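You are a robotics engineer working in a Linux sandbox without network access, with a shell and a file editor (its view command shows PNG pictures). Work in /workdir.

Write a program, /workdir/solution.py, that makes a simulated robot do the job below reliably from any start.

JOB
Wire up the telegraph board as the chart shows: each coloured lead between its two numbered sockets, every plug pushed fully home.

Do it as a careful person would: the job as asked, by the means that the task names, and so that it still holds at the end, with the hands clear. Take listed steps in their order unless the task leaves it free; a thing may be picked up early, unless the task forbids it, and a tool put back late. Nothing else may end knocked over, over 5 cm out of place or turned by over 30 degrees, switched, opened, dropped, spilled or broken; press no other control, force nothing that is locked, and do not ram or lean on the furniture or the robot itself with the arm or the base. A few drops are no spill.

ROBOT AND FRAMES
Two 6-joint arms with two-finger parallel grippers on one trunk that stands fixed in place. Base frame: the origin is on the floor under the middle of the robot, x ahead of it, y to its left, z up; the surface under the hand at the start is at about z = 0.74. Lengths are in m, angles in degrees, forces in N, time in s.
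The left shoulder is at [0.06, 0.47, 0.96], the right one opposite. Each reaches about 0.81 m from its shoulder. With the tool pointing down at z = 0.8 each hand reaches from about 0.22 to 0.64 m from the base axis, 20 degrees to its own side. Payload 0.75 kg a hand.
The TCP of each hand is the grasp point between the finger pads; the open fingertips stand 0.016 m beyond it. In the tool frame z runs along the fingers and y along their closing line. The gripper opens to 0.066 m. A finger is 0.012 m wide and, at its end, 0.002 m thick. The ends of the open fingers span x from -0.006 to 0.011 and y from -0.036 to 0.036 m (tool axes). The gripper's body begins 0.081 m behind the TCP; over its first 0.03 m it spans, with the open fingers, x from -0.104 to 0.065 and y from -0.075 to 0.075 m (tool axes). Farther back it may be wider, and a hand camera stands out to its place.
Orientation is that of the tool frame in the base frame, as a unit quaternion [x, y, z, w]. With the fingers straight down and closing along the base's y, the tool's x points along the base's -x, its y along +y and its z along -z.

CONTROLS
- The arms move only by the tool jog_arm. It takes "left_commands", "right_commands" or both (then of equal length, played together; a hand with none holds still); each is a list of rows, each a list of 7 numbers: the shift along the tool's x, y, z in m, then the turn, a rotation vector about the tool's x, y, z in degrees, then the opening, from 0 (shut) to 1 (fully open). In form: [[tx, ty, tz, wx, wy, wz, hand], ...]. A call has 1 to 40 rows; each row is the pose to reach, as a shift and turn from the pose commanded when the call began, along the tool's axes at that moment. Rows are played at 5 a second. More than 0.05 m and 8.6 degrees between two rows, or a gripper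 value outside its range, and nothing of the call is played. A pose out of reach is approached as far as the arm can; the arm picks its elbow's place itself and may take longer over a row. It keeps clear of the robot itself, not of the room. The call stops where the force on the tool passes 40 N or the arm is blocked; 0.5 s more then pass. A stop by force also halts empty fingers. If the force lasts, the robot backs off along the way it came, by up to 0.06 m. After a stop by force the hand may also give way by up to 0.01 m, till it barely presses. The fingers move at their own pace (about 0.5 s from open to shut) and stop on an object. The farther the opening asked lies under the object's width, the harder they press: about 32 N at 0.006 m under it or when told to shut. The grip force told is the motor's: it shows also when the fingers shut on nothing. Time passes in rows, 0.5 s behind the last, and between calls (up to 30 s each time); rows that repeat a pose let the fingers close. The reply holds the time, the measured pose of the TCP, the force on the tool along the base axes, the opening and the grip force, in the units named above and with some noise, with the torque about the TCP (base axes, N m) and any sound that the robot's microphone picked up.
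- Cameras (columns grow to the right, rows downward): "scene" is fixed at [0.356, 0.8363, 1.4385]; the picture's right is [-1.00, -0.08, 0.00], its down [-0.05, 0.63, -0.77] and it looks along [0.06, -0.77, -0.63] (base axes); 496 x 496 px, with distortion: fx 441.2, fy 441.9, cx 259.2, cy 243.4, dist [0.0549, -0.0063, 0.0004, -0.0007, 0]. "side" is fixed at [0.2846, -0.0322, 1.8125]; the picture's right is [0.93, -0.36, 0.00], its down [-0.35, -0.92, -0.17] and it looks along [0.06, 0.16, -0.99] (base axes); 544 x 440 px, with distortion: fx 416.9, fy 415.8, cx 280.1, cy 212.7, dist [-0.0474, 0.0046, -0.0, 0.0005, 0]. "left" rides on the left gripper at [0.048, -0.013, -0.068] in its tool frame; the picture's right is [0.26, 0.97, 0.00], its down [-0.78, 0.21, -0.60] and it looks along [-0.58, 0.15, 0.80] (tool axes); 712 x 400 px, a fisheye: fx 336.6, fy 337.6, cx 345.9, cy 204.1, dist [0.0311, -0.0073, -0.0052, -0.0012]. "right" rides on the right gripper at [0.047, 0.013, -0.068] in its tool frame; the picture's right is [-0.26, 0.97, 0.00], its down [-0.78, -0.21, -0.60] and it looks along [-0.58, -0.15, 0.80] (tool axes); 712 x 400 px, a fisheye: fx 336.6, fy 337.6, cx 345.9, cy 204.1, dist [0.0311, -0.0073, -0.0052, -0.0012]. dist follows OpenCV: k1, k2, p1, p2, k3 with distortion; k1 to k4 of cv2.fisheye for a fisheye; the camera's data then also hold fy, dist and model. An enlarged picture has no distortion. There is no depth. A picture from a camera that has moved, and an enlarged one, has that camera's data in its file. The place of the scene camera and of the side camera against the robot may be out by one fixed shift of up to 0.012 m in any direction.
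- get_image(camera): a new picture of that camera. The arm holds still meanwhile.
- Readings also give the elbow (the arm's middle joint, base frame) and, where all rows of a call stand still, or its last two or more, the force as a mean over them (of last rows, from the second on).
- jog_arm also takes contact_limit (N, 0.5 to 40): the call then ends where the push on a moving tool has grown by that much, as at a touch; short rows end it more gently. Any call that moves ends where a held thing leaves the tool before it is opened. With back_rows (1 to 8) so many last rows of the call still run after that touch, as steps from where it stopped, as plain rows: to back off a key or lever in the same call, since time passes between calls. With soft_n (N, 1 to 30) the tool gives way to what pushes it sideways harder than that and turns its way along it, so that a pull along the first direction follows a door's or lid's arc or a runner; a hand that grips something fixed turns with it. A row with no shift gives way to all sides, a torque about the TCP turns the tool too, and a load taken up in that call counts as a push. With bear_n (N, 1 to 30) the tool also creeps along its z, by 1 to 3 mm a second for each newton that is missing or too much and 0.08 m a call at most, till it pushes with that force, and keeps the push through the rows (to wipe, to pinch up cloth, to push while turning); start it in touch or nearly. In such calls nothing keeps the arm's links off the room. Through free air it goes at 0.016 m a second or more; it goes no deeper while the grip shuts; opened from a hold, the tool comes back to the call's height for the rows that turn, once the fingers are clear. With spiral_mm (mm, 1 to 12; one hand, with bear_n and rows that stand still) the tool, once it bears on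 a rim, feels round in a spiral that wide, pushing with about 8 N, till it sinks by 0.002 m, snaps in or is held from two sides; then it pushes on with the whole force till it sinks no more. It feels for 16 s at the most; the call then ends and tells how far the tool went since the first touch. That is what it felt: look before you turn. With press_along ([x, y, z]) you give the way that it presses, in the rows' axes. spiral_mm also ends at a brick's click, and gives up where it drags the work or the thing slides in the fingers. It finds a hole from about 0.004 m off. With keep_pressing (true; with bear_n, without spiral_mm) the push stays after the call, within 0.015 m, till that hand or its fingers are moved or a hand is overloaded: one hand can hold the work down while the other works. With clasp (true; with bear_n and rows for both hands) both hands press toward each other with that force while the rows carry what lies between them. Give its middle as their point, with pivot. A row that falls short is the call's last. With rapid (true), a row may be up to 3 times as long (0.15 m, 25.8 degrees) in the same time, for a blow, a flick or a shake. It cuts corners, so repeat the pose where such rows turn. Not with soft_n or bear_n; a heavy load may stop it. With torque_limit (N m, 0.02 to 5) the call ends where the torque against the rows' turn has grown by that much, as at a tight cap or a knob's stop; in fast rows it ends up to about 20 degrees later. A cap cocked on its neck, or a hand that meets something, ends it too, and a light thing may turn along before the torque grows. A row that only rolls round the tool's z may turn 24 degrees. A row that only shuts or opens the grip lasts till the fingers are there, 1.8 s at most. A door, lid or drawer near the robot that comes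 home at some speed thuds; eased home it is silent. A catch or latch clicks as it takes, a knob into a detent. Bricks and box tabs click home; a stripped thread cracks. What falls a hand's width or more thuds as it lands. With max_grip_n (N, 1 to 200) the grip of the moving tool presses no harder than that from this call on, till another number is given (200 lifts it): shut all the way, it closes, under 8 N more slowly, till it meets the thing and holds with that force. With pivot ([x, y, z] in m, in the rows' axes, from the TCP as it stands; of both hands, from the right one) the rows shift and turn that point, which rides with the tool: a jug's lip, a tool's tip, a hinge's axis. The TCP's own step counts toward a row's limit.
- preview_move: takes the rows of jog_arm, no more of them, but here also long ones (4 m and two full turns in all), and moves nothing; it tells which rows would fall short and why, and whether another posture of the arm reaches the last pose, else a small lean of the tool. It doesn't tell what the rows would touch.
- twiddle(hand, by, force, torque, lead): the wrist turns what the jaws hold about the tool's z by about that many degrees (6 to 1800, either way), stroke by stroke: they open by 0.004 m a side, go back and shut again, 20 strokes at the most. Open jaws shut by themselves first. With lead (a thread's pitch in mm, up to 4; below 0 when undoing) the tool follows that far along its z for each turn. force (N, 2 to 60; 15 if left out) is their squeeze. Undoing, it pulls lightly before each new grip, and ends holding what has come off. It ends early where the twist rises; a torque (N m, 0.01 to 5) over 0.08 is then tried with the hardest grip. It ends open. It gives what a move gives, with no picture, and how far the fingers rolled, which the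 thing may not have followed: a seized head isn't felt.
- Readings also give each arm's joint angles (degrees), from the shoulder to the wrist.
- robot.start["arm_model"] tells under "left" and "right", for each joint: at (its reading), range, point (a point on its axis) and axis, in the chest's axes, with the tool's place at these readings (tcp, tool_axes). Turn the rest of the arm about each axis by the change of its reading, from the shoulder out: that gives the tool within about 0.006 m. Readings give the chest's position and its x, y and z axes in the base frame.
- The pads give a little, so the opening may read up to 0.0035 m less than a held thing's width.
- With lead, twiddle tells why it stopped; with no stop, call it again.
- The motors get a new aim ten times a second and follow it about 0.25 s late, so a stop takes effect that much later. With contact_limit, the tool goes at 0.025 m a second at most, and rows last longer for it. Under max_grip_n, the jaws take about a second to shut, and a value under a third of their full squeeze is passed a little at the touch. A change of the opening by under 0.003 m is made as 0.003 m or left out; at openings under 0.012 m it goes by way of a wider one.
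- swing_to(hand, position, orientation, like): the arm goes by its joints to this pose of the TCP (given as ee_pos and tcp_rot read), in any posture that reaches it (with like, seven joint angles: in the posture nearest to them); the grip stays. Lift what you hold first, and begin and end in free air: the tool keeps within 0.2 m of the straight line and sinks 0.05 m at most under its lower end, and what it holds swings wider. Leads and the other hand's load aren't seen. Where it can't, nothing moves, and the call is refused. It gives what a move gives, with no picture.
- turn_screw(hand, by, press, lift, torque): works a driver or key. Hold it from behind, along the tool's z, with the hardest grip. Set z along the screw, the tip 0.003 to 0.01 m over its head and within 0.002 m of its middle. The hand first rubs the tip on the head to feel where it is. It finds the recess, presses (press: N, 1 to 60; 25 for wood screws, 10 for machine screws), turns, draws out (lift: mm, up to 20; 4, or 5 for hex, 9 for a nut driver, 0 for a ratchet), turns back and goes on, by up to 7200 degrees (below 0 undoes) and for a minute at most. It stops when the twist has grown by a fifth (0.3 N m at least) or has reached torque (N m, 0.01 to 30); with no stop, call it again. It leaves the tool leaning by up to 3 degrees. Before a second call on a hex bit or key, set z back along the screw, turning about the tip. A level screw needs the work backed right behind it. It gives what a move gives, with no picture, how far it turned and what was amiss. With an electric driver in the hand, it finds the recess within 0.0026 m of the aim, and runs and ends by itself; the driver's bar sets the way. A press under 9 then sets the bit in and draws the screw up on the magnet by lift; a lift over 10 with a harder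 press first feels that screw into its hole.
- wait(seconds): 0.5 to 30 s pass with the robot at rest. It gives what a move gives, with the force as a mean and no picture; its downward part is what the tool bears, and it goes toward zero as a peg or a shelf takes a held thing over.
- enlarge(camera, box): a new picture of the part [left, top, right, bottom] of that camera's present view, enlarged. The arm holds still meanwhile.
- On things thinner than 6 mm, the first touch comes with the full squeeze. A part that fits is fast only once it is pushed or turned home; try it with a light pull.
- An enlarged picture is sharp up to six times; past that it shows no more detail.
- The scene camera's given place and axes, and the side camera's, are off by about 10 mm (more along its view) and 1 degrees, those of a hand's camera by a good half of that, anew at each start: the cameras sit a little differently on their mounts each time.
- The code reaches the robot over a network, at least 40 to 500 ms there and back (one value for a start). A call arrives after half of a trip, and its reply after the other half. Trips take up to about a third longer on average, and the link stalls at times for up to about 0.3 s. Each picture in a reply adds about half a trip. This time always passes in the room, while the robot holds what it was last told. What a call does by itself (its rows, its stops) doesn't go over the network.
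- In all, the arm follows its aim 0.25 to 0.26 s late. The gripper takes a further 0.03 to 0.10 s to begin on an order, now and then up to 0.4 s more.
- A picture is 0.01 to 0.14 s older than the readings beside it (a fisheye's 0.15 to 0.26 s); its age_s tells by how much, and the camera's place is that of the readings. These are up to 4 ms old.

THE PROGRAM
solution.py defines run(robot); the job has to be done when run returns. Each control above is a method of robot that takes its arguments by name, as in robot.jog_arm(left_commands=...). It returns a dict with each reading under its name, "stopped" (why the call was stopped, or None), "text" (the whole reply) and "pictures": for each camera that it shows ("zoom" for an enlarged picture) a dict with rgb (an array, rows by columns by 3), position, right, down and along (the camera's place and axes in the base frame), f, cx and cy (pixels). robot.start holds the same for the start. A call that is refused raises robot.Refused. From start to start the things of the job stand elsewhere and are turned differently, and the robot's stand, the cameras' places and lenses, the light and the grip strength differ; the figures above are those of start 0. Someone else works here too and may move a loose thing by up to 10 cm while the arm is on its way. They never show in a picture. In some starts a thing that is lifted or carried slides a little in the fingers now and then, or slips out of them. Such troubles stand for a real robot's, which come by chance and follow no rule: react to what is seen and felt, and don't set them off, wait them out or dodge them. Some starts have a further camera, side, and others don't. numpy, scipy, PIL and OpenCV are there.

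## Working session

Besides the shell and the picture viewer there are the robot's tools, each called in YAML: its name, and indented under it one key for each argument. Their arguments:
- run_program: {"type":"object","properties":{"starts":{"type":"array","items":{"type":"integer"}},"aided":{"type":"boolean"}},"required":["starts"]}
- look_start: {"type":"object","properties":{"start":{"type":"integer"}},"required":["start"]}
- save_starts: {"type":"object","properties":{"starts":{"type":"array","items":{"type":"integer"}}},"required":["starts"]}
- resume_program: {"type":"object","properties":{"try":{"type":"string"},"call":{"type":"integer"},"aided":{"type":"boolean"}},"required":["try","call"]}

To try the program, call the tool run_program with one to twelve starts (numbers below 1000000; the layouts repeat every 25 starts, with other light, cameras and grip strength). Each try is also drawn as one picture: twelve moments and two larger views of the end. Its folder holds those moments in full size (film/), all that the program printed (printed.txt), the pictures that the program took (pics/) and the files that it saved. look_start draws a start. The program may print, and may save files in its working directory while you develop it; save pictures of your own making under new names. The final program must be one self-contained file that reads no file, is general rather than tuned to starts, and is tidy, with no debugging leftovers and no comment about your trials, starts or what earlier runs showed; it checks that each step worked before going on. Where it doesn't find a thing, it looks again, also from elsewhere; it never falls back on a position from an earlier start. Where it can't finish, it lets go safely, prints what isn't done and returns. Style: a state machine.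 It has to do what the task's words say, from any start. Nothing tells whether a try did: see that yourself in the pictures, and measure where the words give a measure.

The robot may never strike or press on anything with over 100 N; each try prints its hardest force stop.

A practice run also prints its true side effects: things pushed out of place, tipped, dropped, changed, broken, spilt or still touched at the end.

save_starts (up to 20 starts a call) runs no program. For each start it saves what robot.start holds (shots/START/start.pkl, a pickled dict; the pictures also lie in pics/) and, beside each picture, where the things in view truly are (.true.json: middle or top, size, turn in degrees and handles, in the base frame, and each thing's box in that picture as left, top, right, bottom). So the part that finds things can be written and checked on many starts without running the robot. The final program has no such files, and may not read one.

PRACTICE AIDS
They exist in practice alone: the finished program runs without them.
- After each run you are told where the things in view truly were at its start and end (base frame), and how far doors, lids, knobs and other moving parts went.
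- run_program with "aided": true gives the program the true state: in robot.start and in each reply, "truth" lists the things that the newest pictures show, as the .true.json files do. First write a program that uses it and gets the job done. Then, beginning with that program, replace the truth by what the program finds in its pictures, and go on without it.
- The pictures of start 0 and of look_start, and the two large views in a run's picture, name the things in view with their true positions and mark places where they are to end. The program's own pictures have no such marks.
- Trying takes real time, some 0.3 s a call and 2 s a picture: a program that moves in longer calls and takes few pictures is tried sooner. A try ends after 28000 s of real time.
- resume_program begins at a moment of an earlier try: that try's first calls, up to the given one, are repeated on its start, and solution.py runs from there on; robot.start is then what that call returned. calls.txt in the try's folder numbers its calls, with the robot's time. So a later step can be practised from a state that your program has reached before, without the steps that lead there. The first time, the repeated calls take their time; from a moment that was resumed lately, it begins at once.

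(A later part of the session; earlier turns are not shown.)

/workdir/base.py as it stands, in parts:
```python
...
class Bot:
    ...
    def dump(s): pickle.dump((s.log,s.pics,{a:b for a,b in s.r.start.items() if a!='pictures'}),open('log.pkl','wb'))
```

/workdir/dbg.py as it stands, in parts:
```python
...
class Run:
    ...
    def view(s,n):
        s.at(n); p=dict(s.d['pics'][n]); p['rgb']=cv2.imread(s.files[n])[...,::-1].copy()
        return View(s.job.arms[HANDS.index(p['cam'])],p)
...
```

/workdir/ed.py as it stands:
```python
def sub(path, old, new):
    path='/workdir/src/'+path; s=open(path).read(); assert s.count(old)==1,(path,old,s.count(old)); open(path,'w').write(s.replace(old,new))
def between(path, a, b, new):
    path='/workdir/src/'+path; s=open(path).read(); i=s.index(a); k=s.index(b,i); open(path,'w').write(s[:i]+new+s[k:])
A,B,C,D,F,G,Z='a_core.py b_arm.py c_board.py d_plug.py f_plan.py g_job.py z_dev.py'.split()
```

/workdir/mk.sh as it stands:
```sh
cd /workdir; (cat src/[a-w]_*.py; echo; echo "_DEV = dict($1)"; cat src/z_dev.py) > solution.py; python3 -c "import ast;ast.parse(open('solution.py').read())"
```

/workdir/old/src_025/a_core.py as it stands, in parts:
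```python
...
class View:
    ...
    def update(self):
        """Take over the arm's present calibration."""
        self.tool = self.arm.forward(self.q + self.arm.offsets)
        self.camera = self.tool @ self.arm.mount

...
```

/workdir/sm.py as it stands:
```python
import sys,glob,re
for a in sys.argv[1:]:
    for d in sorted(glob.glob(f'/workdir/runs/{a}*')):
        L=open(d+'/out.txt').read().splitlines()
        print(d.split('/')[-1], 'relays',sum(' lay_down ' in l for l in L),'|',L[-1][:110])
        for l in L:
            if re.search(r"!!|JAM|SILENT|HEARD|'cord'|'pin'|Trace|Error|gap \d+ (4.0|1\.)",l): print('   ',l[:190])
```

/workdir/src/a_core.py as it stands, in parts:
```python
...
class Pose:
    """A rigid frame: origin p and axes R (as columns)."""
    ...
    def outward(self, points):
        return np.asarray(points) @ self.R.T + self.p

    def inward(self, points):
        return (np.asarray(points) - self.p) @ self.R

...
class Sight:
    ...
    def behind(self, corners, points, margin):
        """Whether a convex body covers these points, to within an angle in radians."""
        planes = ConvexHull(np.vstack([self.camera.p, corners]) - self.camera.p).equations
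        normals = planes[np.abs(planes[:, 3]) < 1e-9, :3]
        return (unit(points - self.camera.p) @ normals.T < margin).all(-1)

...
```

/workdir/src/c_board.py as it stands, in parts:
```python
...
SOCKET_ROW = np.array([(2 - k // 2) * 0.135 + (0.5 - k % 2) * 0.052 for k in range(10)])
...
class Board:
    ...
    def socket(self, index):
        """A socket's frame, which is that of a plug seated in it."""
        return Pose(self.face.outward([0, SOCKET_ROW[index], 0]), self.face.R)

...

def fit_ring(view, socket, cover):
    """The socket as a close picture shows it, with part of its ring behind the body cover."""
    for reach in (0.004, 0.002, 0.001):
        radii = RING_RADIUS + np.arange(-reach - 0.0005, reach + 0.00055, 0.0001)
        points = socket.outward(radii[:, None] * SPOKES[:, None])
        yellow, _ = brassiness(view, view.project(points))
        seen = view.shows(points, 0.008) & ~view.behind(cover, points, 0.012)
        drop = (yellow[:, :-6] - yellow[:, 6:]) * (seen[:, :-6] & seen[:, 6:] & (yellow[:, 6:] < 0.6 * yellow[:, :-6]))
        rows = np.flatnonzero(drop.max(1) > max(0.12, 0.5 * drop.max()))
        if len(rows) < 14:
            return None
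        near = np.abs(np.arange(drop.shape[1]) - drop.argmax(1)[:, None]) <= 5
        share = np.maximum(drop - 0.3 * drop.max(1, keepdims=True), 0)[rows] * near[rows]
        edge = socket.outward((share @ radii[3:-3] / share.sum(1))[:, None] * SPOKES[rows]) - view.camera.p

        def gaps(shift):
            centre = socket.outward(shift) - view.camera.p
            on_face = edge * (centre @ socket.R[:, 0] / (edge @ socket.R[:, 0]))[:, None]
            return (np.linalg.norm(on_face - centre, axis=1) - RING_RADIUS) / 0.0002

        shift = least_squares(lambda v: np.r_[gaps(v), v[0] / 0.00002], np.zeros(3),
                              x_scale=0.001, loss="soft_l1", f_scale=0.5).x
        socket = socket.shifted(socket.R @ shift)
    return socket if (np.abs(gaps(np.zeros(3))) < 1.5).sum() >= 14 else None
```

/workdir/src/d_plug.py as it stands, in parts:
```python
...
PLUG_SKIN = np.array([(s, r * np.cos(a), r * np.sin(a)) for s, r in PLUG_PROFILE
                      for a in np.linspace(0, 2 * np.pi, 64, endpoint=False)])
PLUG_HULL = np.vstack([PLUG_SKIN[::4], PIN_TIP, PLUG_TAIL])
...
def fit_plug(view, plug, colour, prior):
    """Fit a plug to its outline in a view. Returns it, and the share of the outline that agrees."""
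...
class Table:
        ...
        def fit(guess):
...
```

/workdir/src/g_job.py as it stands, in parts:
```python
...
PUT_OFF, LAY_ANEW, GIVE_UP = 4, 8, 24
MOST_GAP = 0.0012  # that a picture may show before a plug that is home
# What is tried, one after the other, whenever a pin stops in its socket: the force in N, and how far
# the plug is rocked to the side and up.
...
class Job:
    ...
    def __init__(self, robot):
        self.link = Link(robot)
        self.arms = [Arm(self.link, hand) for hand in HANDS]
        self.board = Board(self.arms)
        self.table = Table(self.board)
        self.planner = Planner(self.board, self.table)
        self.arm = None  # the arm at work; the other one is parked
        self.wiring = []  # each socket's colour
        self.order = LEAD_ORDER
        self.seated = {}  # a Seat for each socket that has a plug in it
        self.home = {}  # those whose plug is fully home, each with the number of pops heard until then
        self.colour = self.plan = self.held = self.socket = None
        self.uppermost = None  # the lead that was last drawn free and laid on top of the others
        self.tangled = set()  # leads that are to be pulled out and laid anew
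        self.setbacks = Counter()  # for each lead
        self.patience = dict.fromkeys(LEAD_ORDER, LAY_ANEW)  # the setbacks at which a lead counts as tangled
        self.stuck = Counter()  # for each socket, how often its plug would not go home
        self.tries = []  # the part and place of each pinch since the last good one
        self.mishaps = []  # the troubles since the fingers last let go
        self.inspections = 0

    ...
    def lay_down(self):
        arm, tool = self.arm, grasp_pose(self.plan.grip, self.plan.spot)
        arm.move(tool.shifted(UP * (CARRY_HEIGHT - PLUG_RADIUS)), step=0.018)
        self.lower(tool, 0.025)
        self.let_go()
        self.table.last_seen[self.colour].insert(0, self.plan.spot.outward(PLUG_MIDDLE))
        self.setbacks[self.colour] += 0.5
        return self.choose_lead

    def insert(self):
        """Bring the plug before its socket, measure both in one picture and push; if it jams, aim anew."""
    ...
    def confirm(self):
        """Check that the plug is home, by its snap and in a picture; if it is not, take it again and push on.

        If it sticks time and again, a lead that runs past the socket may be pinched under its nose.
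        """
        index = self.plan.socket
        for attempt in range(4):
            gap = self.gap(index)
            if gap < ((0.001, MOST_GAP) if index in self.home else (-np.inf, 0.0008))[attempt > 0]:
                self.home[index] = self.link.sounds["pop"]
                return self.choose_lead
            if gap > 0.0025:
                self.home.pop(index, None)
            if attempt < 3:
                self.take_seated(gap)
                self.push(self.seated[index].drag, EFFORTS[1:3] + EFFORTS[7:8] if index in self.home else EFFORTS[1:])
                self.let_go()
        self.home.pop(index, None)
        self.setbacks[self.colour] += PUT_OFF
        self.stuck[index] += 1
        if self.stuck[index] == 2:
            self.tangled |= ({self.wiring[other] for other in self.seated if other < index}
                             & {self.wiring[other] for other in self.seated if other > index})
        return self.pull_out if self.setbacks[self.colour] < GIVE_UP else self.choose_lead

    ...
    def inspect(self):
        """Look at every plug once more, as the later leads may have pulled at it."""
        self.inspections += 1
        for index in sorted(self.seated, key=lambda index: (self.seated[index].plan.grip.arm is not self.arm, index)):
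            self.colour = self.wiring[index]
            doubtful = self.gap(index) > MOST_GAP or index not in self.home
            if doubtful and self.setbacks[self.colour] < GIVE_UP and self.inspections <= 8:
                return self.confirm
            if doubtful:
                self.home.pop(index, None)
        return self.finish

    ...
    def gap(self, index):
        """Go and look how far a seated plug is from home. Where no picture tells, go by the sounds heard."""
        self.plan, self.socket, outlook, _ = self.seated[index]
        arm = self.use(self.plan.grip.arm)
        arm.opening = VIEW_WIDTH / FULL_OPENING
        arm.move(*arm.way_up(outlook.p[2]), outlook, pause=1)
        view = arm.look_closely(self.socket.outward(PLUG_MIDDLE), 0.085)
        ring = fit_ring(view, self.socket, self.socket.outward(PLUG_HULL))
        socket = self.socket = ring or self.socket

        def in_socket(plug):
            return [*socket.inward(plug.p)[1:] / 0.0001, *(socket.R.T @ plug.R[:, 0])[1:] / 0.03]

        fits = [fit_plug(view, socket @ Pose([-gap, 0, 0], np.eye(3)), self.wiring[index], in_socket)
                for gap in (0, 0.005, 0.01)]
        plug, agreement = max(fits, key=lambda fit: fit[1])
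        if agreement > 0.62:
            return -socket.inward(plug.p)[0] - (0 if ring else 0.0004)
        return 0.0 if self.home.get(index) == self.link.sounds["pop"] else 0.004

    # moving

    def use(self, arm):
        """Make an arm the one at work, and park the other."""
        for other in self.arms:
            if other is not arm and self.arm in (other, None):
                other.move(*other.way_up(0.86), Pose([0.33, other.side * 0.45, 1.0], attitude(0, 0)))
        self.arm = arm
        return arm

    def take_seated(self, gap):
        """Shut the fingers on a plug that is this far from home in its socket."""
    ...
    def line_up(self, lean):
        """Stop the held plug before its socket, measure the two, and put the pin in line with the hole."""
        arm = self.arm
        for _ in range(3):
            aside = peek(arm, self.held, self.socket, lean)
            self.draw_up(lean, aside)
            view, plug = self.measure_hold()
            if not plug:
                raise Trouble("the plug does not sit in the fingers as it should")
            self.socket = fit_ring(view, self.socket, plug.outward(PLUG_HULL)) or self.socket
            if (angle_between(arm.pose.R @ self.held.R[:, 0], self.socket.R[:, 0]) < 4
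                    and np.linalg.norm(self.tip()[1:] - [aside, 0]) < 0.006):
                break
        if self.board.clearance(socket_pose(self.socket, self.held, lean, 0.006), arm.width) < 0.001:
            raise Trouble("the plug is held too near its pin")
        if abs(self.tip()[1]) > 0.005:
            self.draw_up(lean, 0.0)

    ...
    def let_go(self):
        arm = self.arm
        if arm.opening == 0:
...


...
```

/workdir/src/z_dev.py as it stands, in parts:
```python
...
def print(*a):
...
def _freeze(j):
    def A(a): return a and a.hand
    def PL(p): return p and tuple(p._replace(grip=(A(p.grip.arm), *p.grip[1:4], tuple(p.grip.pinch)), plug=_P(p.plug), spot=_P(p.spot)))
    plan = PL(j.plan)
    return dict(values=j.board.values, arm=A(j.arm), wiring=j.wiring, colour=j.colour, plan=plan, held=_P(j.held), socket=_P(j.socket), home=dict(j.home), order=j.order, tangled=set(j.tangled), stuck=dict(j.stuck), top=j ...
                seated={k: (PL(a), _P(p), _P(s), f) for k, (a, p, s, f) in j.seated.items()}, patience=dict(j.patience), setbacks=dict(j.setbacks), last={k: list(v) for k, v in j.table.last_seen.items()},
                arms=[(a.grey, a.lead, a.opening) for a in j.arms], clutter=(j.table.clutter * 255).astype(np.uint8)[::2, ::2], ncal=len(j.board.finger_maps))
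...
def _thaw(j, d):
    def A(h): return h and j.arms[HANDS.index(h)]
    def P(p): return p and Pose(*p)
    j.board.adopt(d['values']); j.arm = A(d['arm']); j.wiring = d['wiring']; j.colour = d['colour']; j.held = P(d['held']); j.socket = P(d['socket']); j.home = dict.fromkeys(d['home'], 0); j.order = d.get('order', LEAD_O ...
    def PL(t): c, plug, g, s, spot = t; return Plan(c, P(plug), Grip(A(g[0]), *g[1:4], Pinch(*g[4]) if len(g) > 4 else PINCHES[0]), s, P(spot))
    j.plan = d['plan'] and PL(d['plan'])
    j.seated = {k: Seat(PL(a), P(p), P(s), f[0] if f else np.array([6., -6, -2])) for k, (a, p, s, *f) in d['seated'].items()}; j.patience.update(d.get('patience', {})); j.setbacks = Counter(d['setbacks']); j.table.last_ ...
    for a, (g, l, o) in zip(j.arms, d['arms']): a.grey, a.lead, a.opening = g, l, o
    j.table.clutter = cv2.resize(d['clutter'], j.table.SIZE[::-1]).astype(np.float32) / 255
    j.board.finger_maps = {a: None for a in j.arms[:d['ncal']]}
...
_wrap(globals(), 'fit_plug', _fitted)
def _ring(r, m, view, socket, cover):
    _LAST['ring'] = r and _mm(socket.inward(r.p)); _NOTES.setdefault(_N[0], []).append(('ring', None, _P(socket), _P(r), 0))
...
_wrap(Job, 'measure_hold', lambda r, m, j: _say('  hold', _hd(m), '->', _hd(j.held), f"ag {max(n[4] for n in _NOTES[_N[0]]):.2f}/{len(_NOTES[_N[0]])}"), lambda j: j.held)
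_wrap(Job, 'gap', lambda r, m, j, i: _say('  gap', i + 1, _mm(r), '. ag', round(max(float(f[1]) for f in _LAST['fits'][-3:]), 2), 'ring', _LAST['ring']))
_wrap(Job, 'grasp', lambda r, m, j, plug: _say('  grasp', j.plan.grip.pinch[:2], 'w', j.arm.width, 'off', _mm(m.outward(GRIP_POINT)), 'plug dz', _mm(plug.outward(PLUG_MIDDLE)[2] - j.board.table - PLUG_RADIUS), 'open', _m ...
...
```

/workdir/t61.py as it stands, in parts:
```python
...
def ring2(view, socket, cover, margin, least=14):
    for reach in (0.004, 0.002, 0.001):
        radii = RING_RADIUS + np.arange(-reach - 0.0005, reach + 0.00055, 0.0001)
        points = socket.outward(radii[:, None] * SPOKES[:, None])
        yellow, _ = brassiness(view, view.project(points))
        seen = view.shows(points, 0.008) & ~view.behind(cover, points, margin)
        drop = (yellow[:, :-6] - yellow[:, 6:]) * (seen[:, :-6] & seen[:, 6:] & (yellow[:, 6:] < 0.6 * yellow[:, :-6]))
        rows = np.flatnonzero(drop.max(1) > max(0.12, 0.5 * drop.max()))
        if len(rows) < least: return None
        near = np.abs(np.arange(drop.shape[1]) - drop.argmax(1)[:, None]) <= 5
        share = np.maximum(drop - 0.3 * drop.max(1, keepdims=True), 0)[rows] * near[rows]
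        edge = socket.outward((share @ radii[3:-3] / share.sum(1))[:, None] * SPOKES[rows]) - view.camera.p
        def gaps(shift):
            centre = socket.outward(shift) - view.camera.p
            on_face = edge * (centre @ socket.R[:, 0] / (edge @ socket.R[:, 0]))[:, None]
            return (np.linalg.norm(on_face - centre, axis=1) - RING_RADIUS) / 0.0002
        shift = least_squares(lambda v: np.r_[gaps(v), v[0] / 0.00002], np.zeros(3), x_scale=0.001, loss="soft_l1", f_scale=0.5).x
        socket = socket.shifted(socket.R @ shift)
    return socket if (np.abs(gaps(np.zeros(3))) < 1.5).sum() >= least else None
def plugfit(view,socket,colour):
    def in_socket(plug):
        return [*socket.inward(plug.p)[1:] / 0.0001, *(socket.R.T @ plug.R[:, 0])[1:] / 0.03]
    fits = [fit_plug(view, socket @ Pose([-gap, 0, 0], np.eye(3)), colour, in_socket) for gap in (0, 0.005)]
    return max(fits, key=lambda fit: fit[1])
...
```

View /workdir/v/s.png

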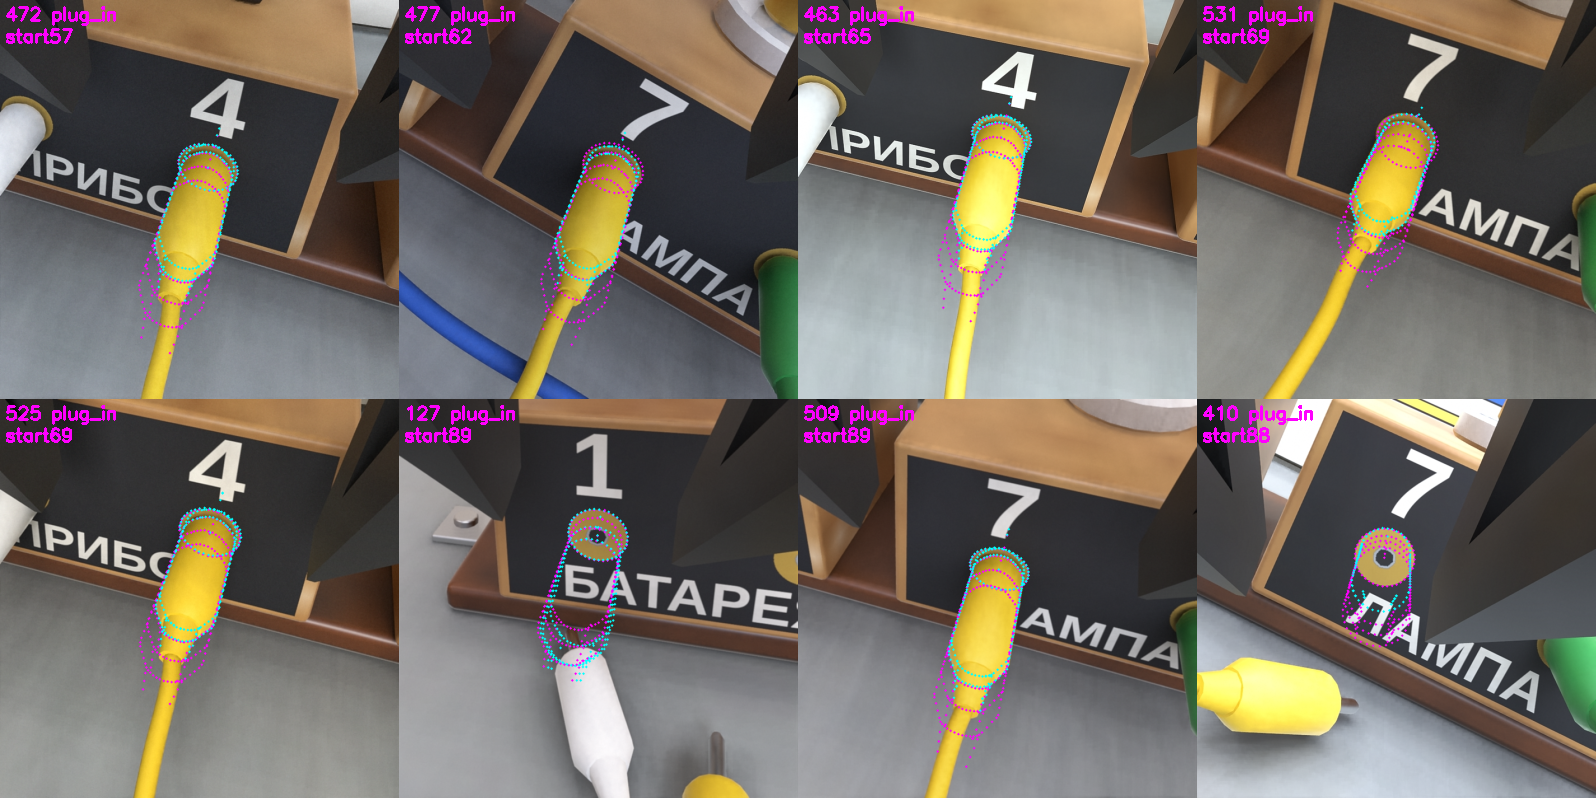

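```bash
cd /workdir && cat > t64.py <<'EOF'
from t61 import *
def plugfit(view,socket,colour,starts=(0,0.003,0.006)):
    def in_socket(plug):
        depth, *aside = socket.inward(plug.p)
        return [max(0.0, depth - 0.0006) / 0.00002, *np.divide(aside, 0.0001), *(socket.R.T @ plug.R[:, 0])[1:] / 0.03]
    fits = [fit_plug(view, socket @ Pose([-gap, 0, 0], np.eye(3)), colour, in_socket) for gap in starts]
    return max(fits, key=lambda fit: fit[1])
def one(name):
    R=Run(name); out=[]
    ins=[k for k,(s,d) in R.d['snap'].items() if s=='inspect']
    for n,notes in R.notes.items():
        if not any(x[0]=='in_socket' for x in notes) or n not in R.files: continue
        v=R.view(n); rn=[x for x in notes if x[0]=='ring'][0]; s0=Pose(*rn[2]); colour=[x for x in notes if x[0]=='in_socket'][0][1]
        idx=np.abs(SOCKET_ROW-R.job.board.face.inward(s0.p)[1]).argmin()
        row=[name,n,int(idx+1),colour,bool(ins) and n>max(ins)]
        for margin in (0.012,0.006):
            r=ring2(v,s0,s0.outward(PLUG_SKIN),margin); p,ag=plugfit(v,r or s0,colour); row+=[r is not None,round(float(-(r or s0).inward(p.p)[0]*1000),2),round(float(ag),2)]
        out.append(row)
    return out
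if __name__=='__main__':
    names=[os.path.basename(d) for a in sys.argv[1:] for d in sorted(glob.glob(f'runs/{a}*'))]
    rows=sum(Pool().map(one,names),[]); pickle.dump(rows,open('t64.pkl','wb'))
    for k in (5,8):
        F=[r for r in rows if r[4]]
        g=np.array([r[k+1] for r in F]); f=np.array([r[k] for r in F])
        print(k,len(F),'ring',f.mean().round(2),np.histogram(g[f],np.arange(-1.5,2.2,0.3))[0],np.histogram(g[~f],np.arange(-1.5,2.2,0.3))[0])
    for r in rows:
        if max(r[6],r[9])>0.45 or min(r[7],r[10])<0.85 or not r[8]: print(*r)
EOF
time python3 t64.py 029 030 031 032
```

```text
5 189 ring 0.93 [ 0  0 14 97 33 21  3  4  2  1  0  0] [0 0 0 1 0 1 5 4 2 1 0 0]
8 189 ring 1.0 [  0   0  21 120  28  11   5   2   2   0   0   0] [0 0 0 0 0 0 0 0 0 0 0 0]
029_start53 279 9 blue False True 0.47 1.0 True 0.45 1.0
029_start53 531 5 red True False 1.38 1.0 True -0.09 1.0
029_start57 200 10 green False True 2.02 1.0 True 2.01 1.0
029_start59 120 3 white False False 1.26 0.98 True -0.03 1.0
029_start59 554 4 yellow True False 0.58 0.87 True -0.28 0.95
029_start63 90 1 white False True 3.23 0.99 True 3.2 0.98
029_start63 457 7 yellow False False -0.6 0.1 True -0.6 0.1
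029_start63 739 10 green False True 4.96 0.99 True 4.95 0.99
029_start68 560 5 red True False 0.95 1.0 True -0.41 0.99
030_start60 549 1 white True False 0.46 1.0 True -0.5 1.0
030_start60 555 4 yellow True False 0.84 0.95 True -0.17 0.93
030_start60 564 8 green True True 0.95 0.98 True 0.91 0.97
030_start61 87 1 white False True 0.69 0.98 True 0.68 0.98
030_start62 477 7 yellow True False 0.57 0.99 True -0.6 0.98
030_start81 122 3 white False False 0.5 0.98 True -0.46 1.0
030_start81 178 8 green False True 0.78 1.0 True 0.58 1.0
030_start81 549 2 red False True 5.25 0.98 True 5.23 0.98
030_start81 581 8 green True False 1.01 0.97 True -0.27 1.0
030_start88 410 7 yellow False False -0.6 0.09 True -0.51 0.09
030_start88 459 7 yellow False True 1.22 1.0 True 0.26 1.0
030_start88 585 1 white True True 0.59 0.99 True 0.51 0.99
031_start65 86 1 white False True 2.89 1.0 True 2.76 1.0
031_start65 457 1 white True True 0.67 1.0 True 0.45 1.0
031_start66 149 3 white False True 1.4 1.0 True 1.37 1.0
031_start66 459 7 yellow False True 0.54 1.0 True 0.13 1.0
031_start66 561 7 yellow True True 0.88 1.0 True 0.34 1.0
031_start67 517 7 yellow True False 0.89 0.73 True -0.25 1.0
031_start69 199 8 green False False 6.16 0.98 True 5.34 0.97
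031_start69 217 8 green False False 3.1 0.97 True 2.31 0.97
031_start69 533 8 green True True 0.93 0.97 True 0.54 0.98
031_start70 126 3 white False True 1.02 1.0 True 1.01 1.0
031_start70 314 9 blue False True 1.33 0.98 True 1.31 0.98
031_start70 336 9 blue False True 1.62 0.98 True 1.58 0.98
031_start70 357 9 blue False True 1.25 0.98 True 1.09 0.98
031_start70 547 2 red False True 0.5 1.0 True 0.48 1.0
031_start70 551 2 red True True 0.49 1.0 True 0.48 1.0
031_start70 561 7 yellow True False 0.62 1.0 True -0.48 1.0
031_start70 566 9 blue True True 1.22 0.98 True 1.2 0.98
031_start74 465 5 red False False 2.23 1.0 True 0.1 0.99
031_start74 516 2 red True False 0.66 0.98 True -0.47 0.99
031_start74 520 4 yellow True False -0.39 0.65 True -0.52 1.0
031_start74 531 9 blue True False 0.52 1.0 True -0.4 1.0
031_start86 536 7 yellow True True 0.66 0.96 True 0.64 0.96
031_start86 543 10 green True False 0.47 1.0 True -0.37 1.0
031_start89 127 1 white False True 3.98 0.14 True 9.49 0.11
031_start89 370 4 yellow False True 1.49 1.0 True 1.47 1.0
032_start70 315 9 blue False True 1.39 0.98 True 1.36 0.97
032_start70 337 9 blue False True 0.86 0.98 True 0.82 0.98
032_start70 355 9 blue False True 1.16 1.0 True 1.13 1.0
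032_start70 370 9 blue False True 1.01 0.98 True 0.99 0.98
032_start70 583 9 blue False True 1.15 0.98 True 1.11 0.98
032_start70 585 9 blue False True 1.13 1.0 True 1.1 0.99
032_start70 601 9 blue False True 0.82 0.98 True 0.78 0.98
032_start70 605 9 blue True True 0.82 0.98 True 0.8 0.98
real	2m55.001s
user	5m31.335s
sys	0m1.399s
```

```bash
cd /workdir && cat > /tmp/e.py <<'EOF'
import sys; sys.path.insert(0,'/workdir')
from ed import *
sub(C, 'def fit_ring(view, socket, cover):\n    """The socket as a close picture shows it, with part of its ring behind the body cover."""',
       'def fit_ring(view, socket, cover, margin):\n    """The socket as a close picture shows it, with part of its ring behind the body cover, or None."""')
sub(C, '~view.behind(cover, points, 0.012)', '~view.behind(cover, points, margin)')
sub(G, 'fit_ring(view, self.socket, plug.outward(PLUG_HULL)) or', 'fit_ring(view, self.socket, plug.outward(PLUG_HULL), 0.012) or')
sub(G, 'ring = fit_ring(view, self.socket, self.socket.outward(PLUG_HULL))', 'ring = fit_ring(view, self.socket, self.socket.outward(PLUG_SKIN), 0.006)')
sub(G, '''            return [*socket.inward(plug.p)[1:] / 0.0001, *(socket.R.T @ plug.R[:, 0])[1:] / 0.03]
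''', '''            depth, y, z = socket.inward(plug.p) / 0.0001
            return [5 * max(0.0, depth - 6), y, z, *(socket.R.T @ plug.R[:, 0])[1:] / 0.03]
''')
sub(G, 'for gap in (0, 0.005, 0.01)]', 'for gap in (0, 0.003, 0.006, 0.01)]')
sub(G, '(0 if ring else 0.0004)', '(0 if ring else 0.0008)')
sub(G, 'MOST_GAP = 0.0012  # that a picture may show before a plug that is home\n', '')
sub(G, '''            if gap < ((0.001, MOST_GAP) if index in self.home else (-np.inf, 0.0008))[attempt > 0]:
''', '''            limits = (0.0004, self.most_gap(index)) if index in self.home else (-np.inf, 0.0003)
            if gap < limits[attempt > 0]:
''')
sub(G, 'doubtful = self.gap(index) > MOST_GAP or', 'doubtful = self.gap(index) > self.most_gap(index) or')
sub(G, '''    # moving
''', '''    def most_gap(self, index):
        """The gap that a picture may show before a plug that has snapped in; more once its way has been cleared."""
        return 0.0007 if self.stuck[index] < 2 else 0.0012

    # moving
''')
sub(Z, 'def _ring(r, m, view, socket, cover):', 'def _ring(r, m, view, socket, cover, margin):')
sub(Z, "_LAST['fits'][-3:]", "_LAST['fits'][-4:]")
EOF
python3 /tmp/e.py && sed -i 's/gap \\d+ (4.0|1\\.)/gap \\d+ (0\\.[4-9]|[1-9])/' sm.py && cat sm.py | tail -2 && sh mk.sh "most=1100, film=0, resume=('031_start70', 313)"
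```

```text
        for l in L:
            if re.search(r"!!|JAM|SILENT|HEARD|'cord'|'pin'|Trace|Error|gap \d+ (0\.[4-9]|[1-9])",l): print('   ',l[:190])
```

resume_program:
  try: "031_start70"
  call: 313

```text
start 70: the program ran to its end; ended at 1000 s after 330 calls; force stops 1, the hardest at 40 N; side effects: none; picture: runs/033_start70/film.png
truly, at the start (base frame, m): red lead middle [0.329, 0.271, 0.744]; red plug middle [0.439, 0.24, 0.746], turned -121.0 degrees; red plug middle [0.41, 0.193, 0.746], turned -121.0 degrees; blue lead middle [0.394, -0.145, 0.743]; blue plug middle [0.498, -0.19, 0.746], turned -128.0 degrees; blue plug middle [0.464, -0.234, 0.746], turned -128.0 degrees; green lead middle [0.356, 0.157, 0.743]; green plug middle [0.469, 0.145, 0.746], turned -110.0 degrees; green plug middle [0.45, 0.093, 0.746], turned -110.0 degrees; yellow lead middle [0.273, 0.315, 0.741]; yellow plug middle [0.386, 0.327, 0.746], turned -99.0 degrees; yellow plug middle [0.377, 0.272, 0.747], turned -98.0 degrees; white lead middle [0.361, -0.008, 0.743]; white plug middle [0.474, -0.003, 0.746], turned -102.0 degrees; white plug middle [0.462, -0.058, 0.746], turned -102.0 degrees
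truly, at the end (base frame, m): red lead middle [0.431, 0.233, 0.758]; red plug middle [0.531, 0.344, 0.776], turned -89.0 degrees; red plug middle [0.532, 0.126, 0.776], turned -90.0 degrees; blue lead middle [0.432, -0.036, 0.756]; blue plug middle [0.532, 0.074, 0.776], turned -90.0 degrees; blue plug middle [0.532, -0.144, 0.776], turned -90.0 degrees; green lead middle [0.475, -0.122, 0.765]; green plug middle [0.532, -0.196, 0.776], turned -91.0 degrees; green plug middle [0.532, -0.061, 0.776], turned -90.0 degrees; yellow lead middle [0.433, 0.101, 0.755]; yellow plug middle [0.532, 0.209, 0.776], turned -90.0 degrees; yellow plug middle [0.532, -0.009, 0.776], turned -91.0 degrees; white lead middle [0.423, 0.329, 0.757]; white plug middle [0.532, 0.396, 0.776], turned -90.0 degrees; white plug middle [0.532, 0.261, 0.776], turned -90.0 degrees
```

```bash
cd /workdir && cut -c1-200 runs/033*/out.txt | head -70
```

```text
[315]   gap 9 1.3 . ag 0.98 ring [ 0.  -0.5  0.2]
[333]   push 9 IN SILENT n 0 10 ring [ 0.  -0.5  0.2] entry [12.   0.3  0.1] idle 7.0 12.0/15 12.2/24 12.6/19 12.5/30 12.8/26 12.6/28 12.7/23 12.9/31 14.8/27 15.6/28 STOP  the force on the tool passed
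[337]   gap 9 1.1 . ag 0.98 ring [ 0.  -0.2  0.1]
[350]   push 9 IN snap n 0 5 ring [ 0.  -0.2  0.1] entry [12.4 -0.1 -0.1] idle 7.0 12.4/16 12.4/18 13.2/22 13.3/33 13.4/28 
[354]   gap 9 1.0 . ag 0.98 ring [ 0.  -0.4  0.3]
[367]   push 9 IN SILENT n 0 3 ring [ 0.  -0.4  0.3] entry [12.5  0.3 -0.1] idle 7.0 12.5/16 12.6/22 12.6/25 
[371]   gap 9 1.0 . ag 0.98 ring [ 0.  -0.2  0.4]
[371] pull_out
[373]   gap 9 1.0 . ag 0.98 ring [ 0.  -0.4  0.4]
[385] HEARD pop
[387]   pulled 12.2/5 12.1/-3 11.1/-8 10.3/-16 -25.6/-1
[387] draw_free
[395]   hold [ 1.4 12.3] p21.4 -> [ 0.9 11.8] p18.2 ag 1.00/1
[413]   push 9 IN snap n 8 9 ring [ 0.  -0.1 -0.1] entry [-0.1  0.5  0. ] idle 8.0 4.2/13 4.9/8 7.5/14 9.7/22 9.7/20 10.2/20 10.9/26 12.9/27 14.6/20 14.9/21 
[417]   gap 9 -0.4 . ag 0.9 ring [0.  0.  0.6]
[422] pick_up yellow l (18, 5, 0) [389. 324. 744.] h-2 -> 4 cost 0.8
[431]   grasp ('body', np.float64(-0.0145)) w 0.012 off [ 3.9  0.3 12.9] plug dz 1.1 open 22.8
[433]   hold [ 4.3 13. ] p17.6 -> [ 4.2 12.2] p18.7 ag 1.00/1
[433] draw_free
[441]   hold [ 4.2 12.2] p18.7 -> [ 4.6 11.5] p18.7 ag 1.00/1
[456]   push 4 IN snap n 7 7 ring [-0. -0. -0.] entry [-0.9  0.2  0.3] idle 7.0 0.9/12 4.3/9 7.2/5 7.8/14 9.2/13 10.8/16 13.8/21 14.0/28 
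[460]   gap 4 -0.5 . ag 1.0 ring [0.  0.3 0.2]
[462] pick_up yellow l (28, 0, 0) [412.  65. 743.] h-50 -> 7 cost 2.6
[470]   grasp ('body', np.float64(-0.0145)) w 0.012 off [ 4.8  0.3 11.4] plug dz 1.3 open 28.0
[472]   hold [ 6.4 11.5] p28.1 -> [ 5.3 10.7] p29.1 ag 0.97/1
[475]   hold [ 5.3 10.7] p29.1 -> [ 5.5 10.3] p29.4 ag 1.00/1
[489]   push 7 IN snap n 7 6 ring [-0.   0.1  0.1] entry [-0.1  1.  -0.6] idle 9.0 2.9/13 5.6/6 7.0/11 8.1/14 9.4/16 13.5/21 13.4/19 
[493]   gap 7 -0.2 . ag 1.0 ring [-0.   0.3  0.1]
[497] pick_up red l (18, 0, 0) [408. 188. 743.] h-32 -> 5 cost 0.2
[505]   grasp ('body', np.float64(-0.0145)) w 0.012 off [ 3.6 -0.2 12.5] plug dz 0.3 open 28.0
[507]   hold [ 4.  12.6] p18.3 -> [ 4.1 11.3] p19.0 ag 0.93/1
[507] draw_free
[515]   hold [ 4.1 11.3] p19.0 -> [ 4.2 10.8] p19.6 ag 0.99/1
[531]   push 5 IN snap n 8 7 ring [-0.   0.1  0.2] entry [-1.8 -0.4 -0.1] idle 8.0 3.9/14 5.3/12 7.6/15 9.4/13 10.2/22 10.7/18 13.7/18 14.3/25 
[535]   gap 5 -0.1 . ag 1.0 ring [0.  0.  0.1]
[537] pick_up red l (22, 0, 0) [390. 300. 743.] h17 -> 2 cost 0.0
[545]   grasp ('body', np.float64(-0.0145)) w 0.012 off [ 7.   2.1 12.9] plug dz -1.1 open 27.6
[547]   hold [ 7.5 13. ] p22.7 -> [-10.6  16.9] p23.4 ag 0.68/6
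[550]   hold [-10.6  16.9] p23.4 -> [-10.8  16.8] p23.8 ag 0.87/1
[567]   push 2 IN snap n 8 8 ring [-0.  -0.1  0.1] entry [-1.   0.2 -0.6] idle 7.0 3.6/12 6.2/7 7.5/12 8.8/20 9.0/18 12.3/20 13.4/27 13.8/26 13.9/24 
[571]   gap 2 0.3 . ag 0.98 ring [-0. -0. -0.]
[573] pick_up blue l (18, -10, 0) [409.  -4. 743.] h49 -> 6 cost 2.7
[582]   grasp ('body', np.float64(-0.0145)) w 0.012 off [ 3.4  0.2 15. ] plug dz 0.6 open 28.0
[584]   hold [ 3.1 14.4] p18.0 -> [ 3.  13.7] p19.2 ag 0.99/1
[588]   hold [ 3.  13.7] p19.2 -> [ 3.  13.5] p19.5 ag 1.00/1
[599]   push 6 JAM SILENT n 7 3 ring [-0.   0.1  0.2] entry [-0.8  0.8  0.8] idle 3.0 -0.8/8 0.3/11 0.2/14 0.4/16 
[601]   hold [ 3.  13.5] p19.5 -> [ 3.1 13.5] p19.7 ag 1.00/1
[617]   push 6 IN snap n 8 7 ring [-0.  -0.1 -0.1] entry [-1.6  0.3  0.4] idle 6.0 3.2/11 4.1/12 7.7/10 9.5/13 11.1/17 11.4/19 13.1/21 14.3/18 
[621]   gap 6 -0.6 . ag 1.0 ring [-0.   0.1  0.1]
[621] inspect
[623]   gap 1 -0.5 . ag 1.0 ring [-0.  0.  0.]
[625]   gap 2 0.4 . ag 0.99 ring [-0.   0.  -0.1]
[627]   gap 3 -0.5 . ag 1.0 ring [-0.   0.2  0.4]
[629]   gap 4 -0.5 . ag 1.0 ring [ 0.  -0.   0.1]
[631]   gap 5 -0.3 . ag 1.0 ring [ 0.  -0.6  0.4]
[633]   gap 6 -0.6 . ag 1.0 ring [-0.  -0.1  0.4]
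[635]   gap 7 -0.4 . ag 1.0 ring [-0.   0.1 -0. ]
[638]   gap 8 -0.3 . ag 0.98 ring [ 0.  -0.1  0.2]
[640]   gap 9 -0.5 . ag 0.88 ring [0.  0.2 0.4]
[642]   gap 10 -0.6 . ag 0.98 ring [ 0.  -0.4  0.2]
[642] finish
[643] cpu 32.406044564 home [1, 2, 3, 4, 5, 6, 7, 8, 9, 10] t 1000.2
```

View /workdir/runs/033_start70/film.png

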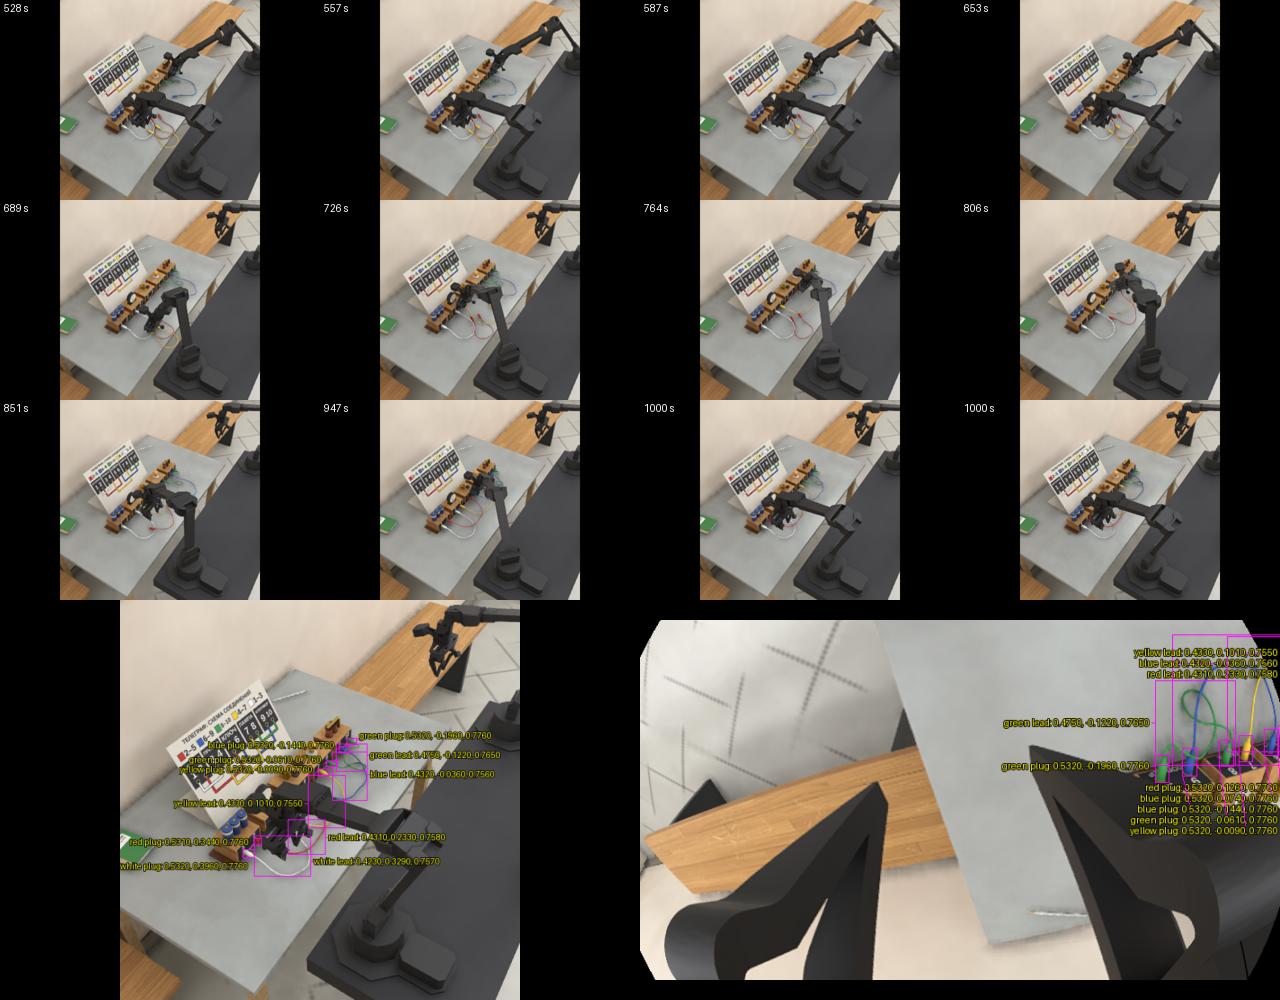

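```bash
cd /workdir && cat > /tmp/e.py <<'EOF'
import sys; sys.path.insert(0,'/workdir')
from ed import *
sub(G, '''            limits = (0.0004, self.most_gap(index)) if index in self.home else (-np.inf, 0.0003)
            if gap < limits[attempt > 0]:
''', '''            if gap < self.most_gap(index):
''')
sub(G, '''            if attempt < 3:
                self.take_seated(gap)
''', '''            if attempt < 3:
                self.shoves[index] += 1
                self.take_seated(gap)
''')
sub(G, '''        """The gap that a picture may show before a plug that has snapped in; more once its way has been cleared."""
        return 0.0007 if self.stuck[index] < 2 else 0.0012
''', '''        """The gap that a picture may show before a plug that is home; it grows as pushing on proves useless."""
        limits = (0.0002, 0.0005, 0.0007) if index in self.home else (-np.inf, 0.0002, 0.0002)
        return limits[min(self.shoves[index], 2)] + 0.0005 * (self.stuck[index] >= 2)
''')
sub(G, '''        self.stuck = Counter()''', '''        self.shoves = Counter()  # for each socket, how often its plug was taken again and pushed on
        self.stuck = Counter()''')
sub(G, '''                self.let_go()
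                return self.confirm
''', '''                self.shoves[index] = 0
                self.let_go()
                return self.confirm
''')
sub(G, 'self.inspections <= 8', 'self.inspections <= 12')
sub(Z, "stuck=dict(j.stuck),", "stuck=dict(j.stuck), shoves=dict(j.shoves),")
sub(Z, "j.stuck.update(d.get('stuck', {}));", "j.stuck.update(d.get('stuck', {})); j.shoves.update(d.get('shoves', {}));")
EOF
python3 /tmp/e.py && sed -i 's/(0\\.\[4-9\]|\[1-9\])/(0\\.[2-9]|[1-9])/' sm.py && tail -1 sm.py && sh mk.sh "most=1400, film=2" && cp -r src old/src_034
```

```text
            if re.search(r"!!|JAM|SILENT|HEARD|'cord'|'pin'|Trace|Error|gap \d+ (0\.[2-9]|[1-9])",l): print('   ',l[:190])
```

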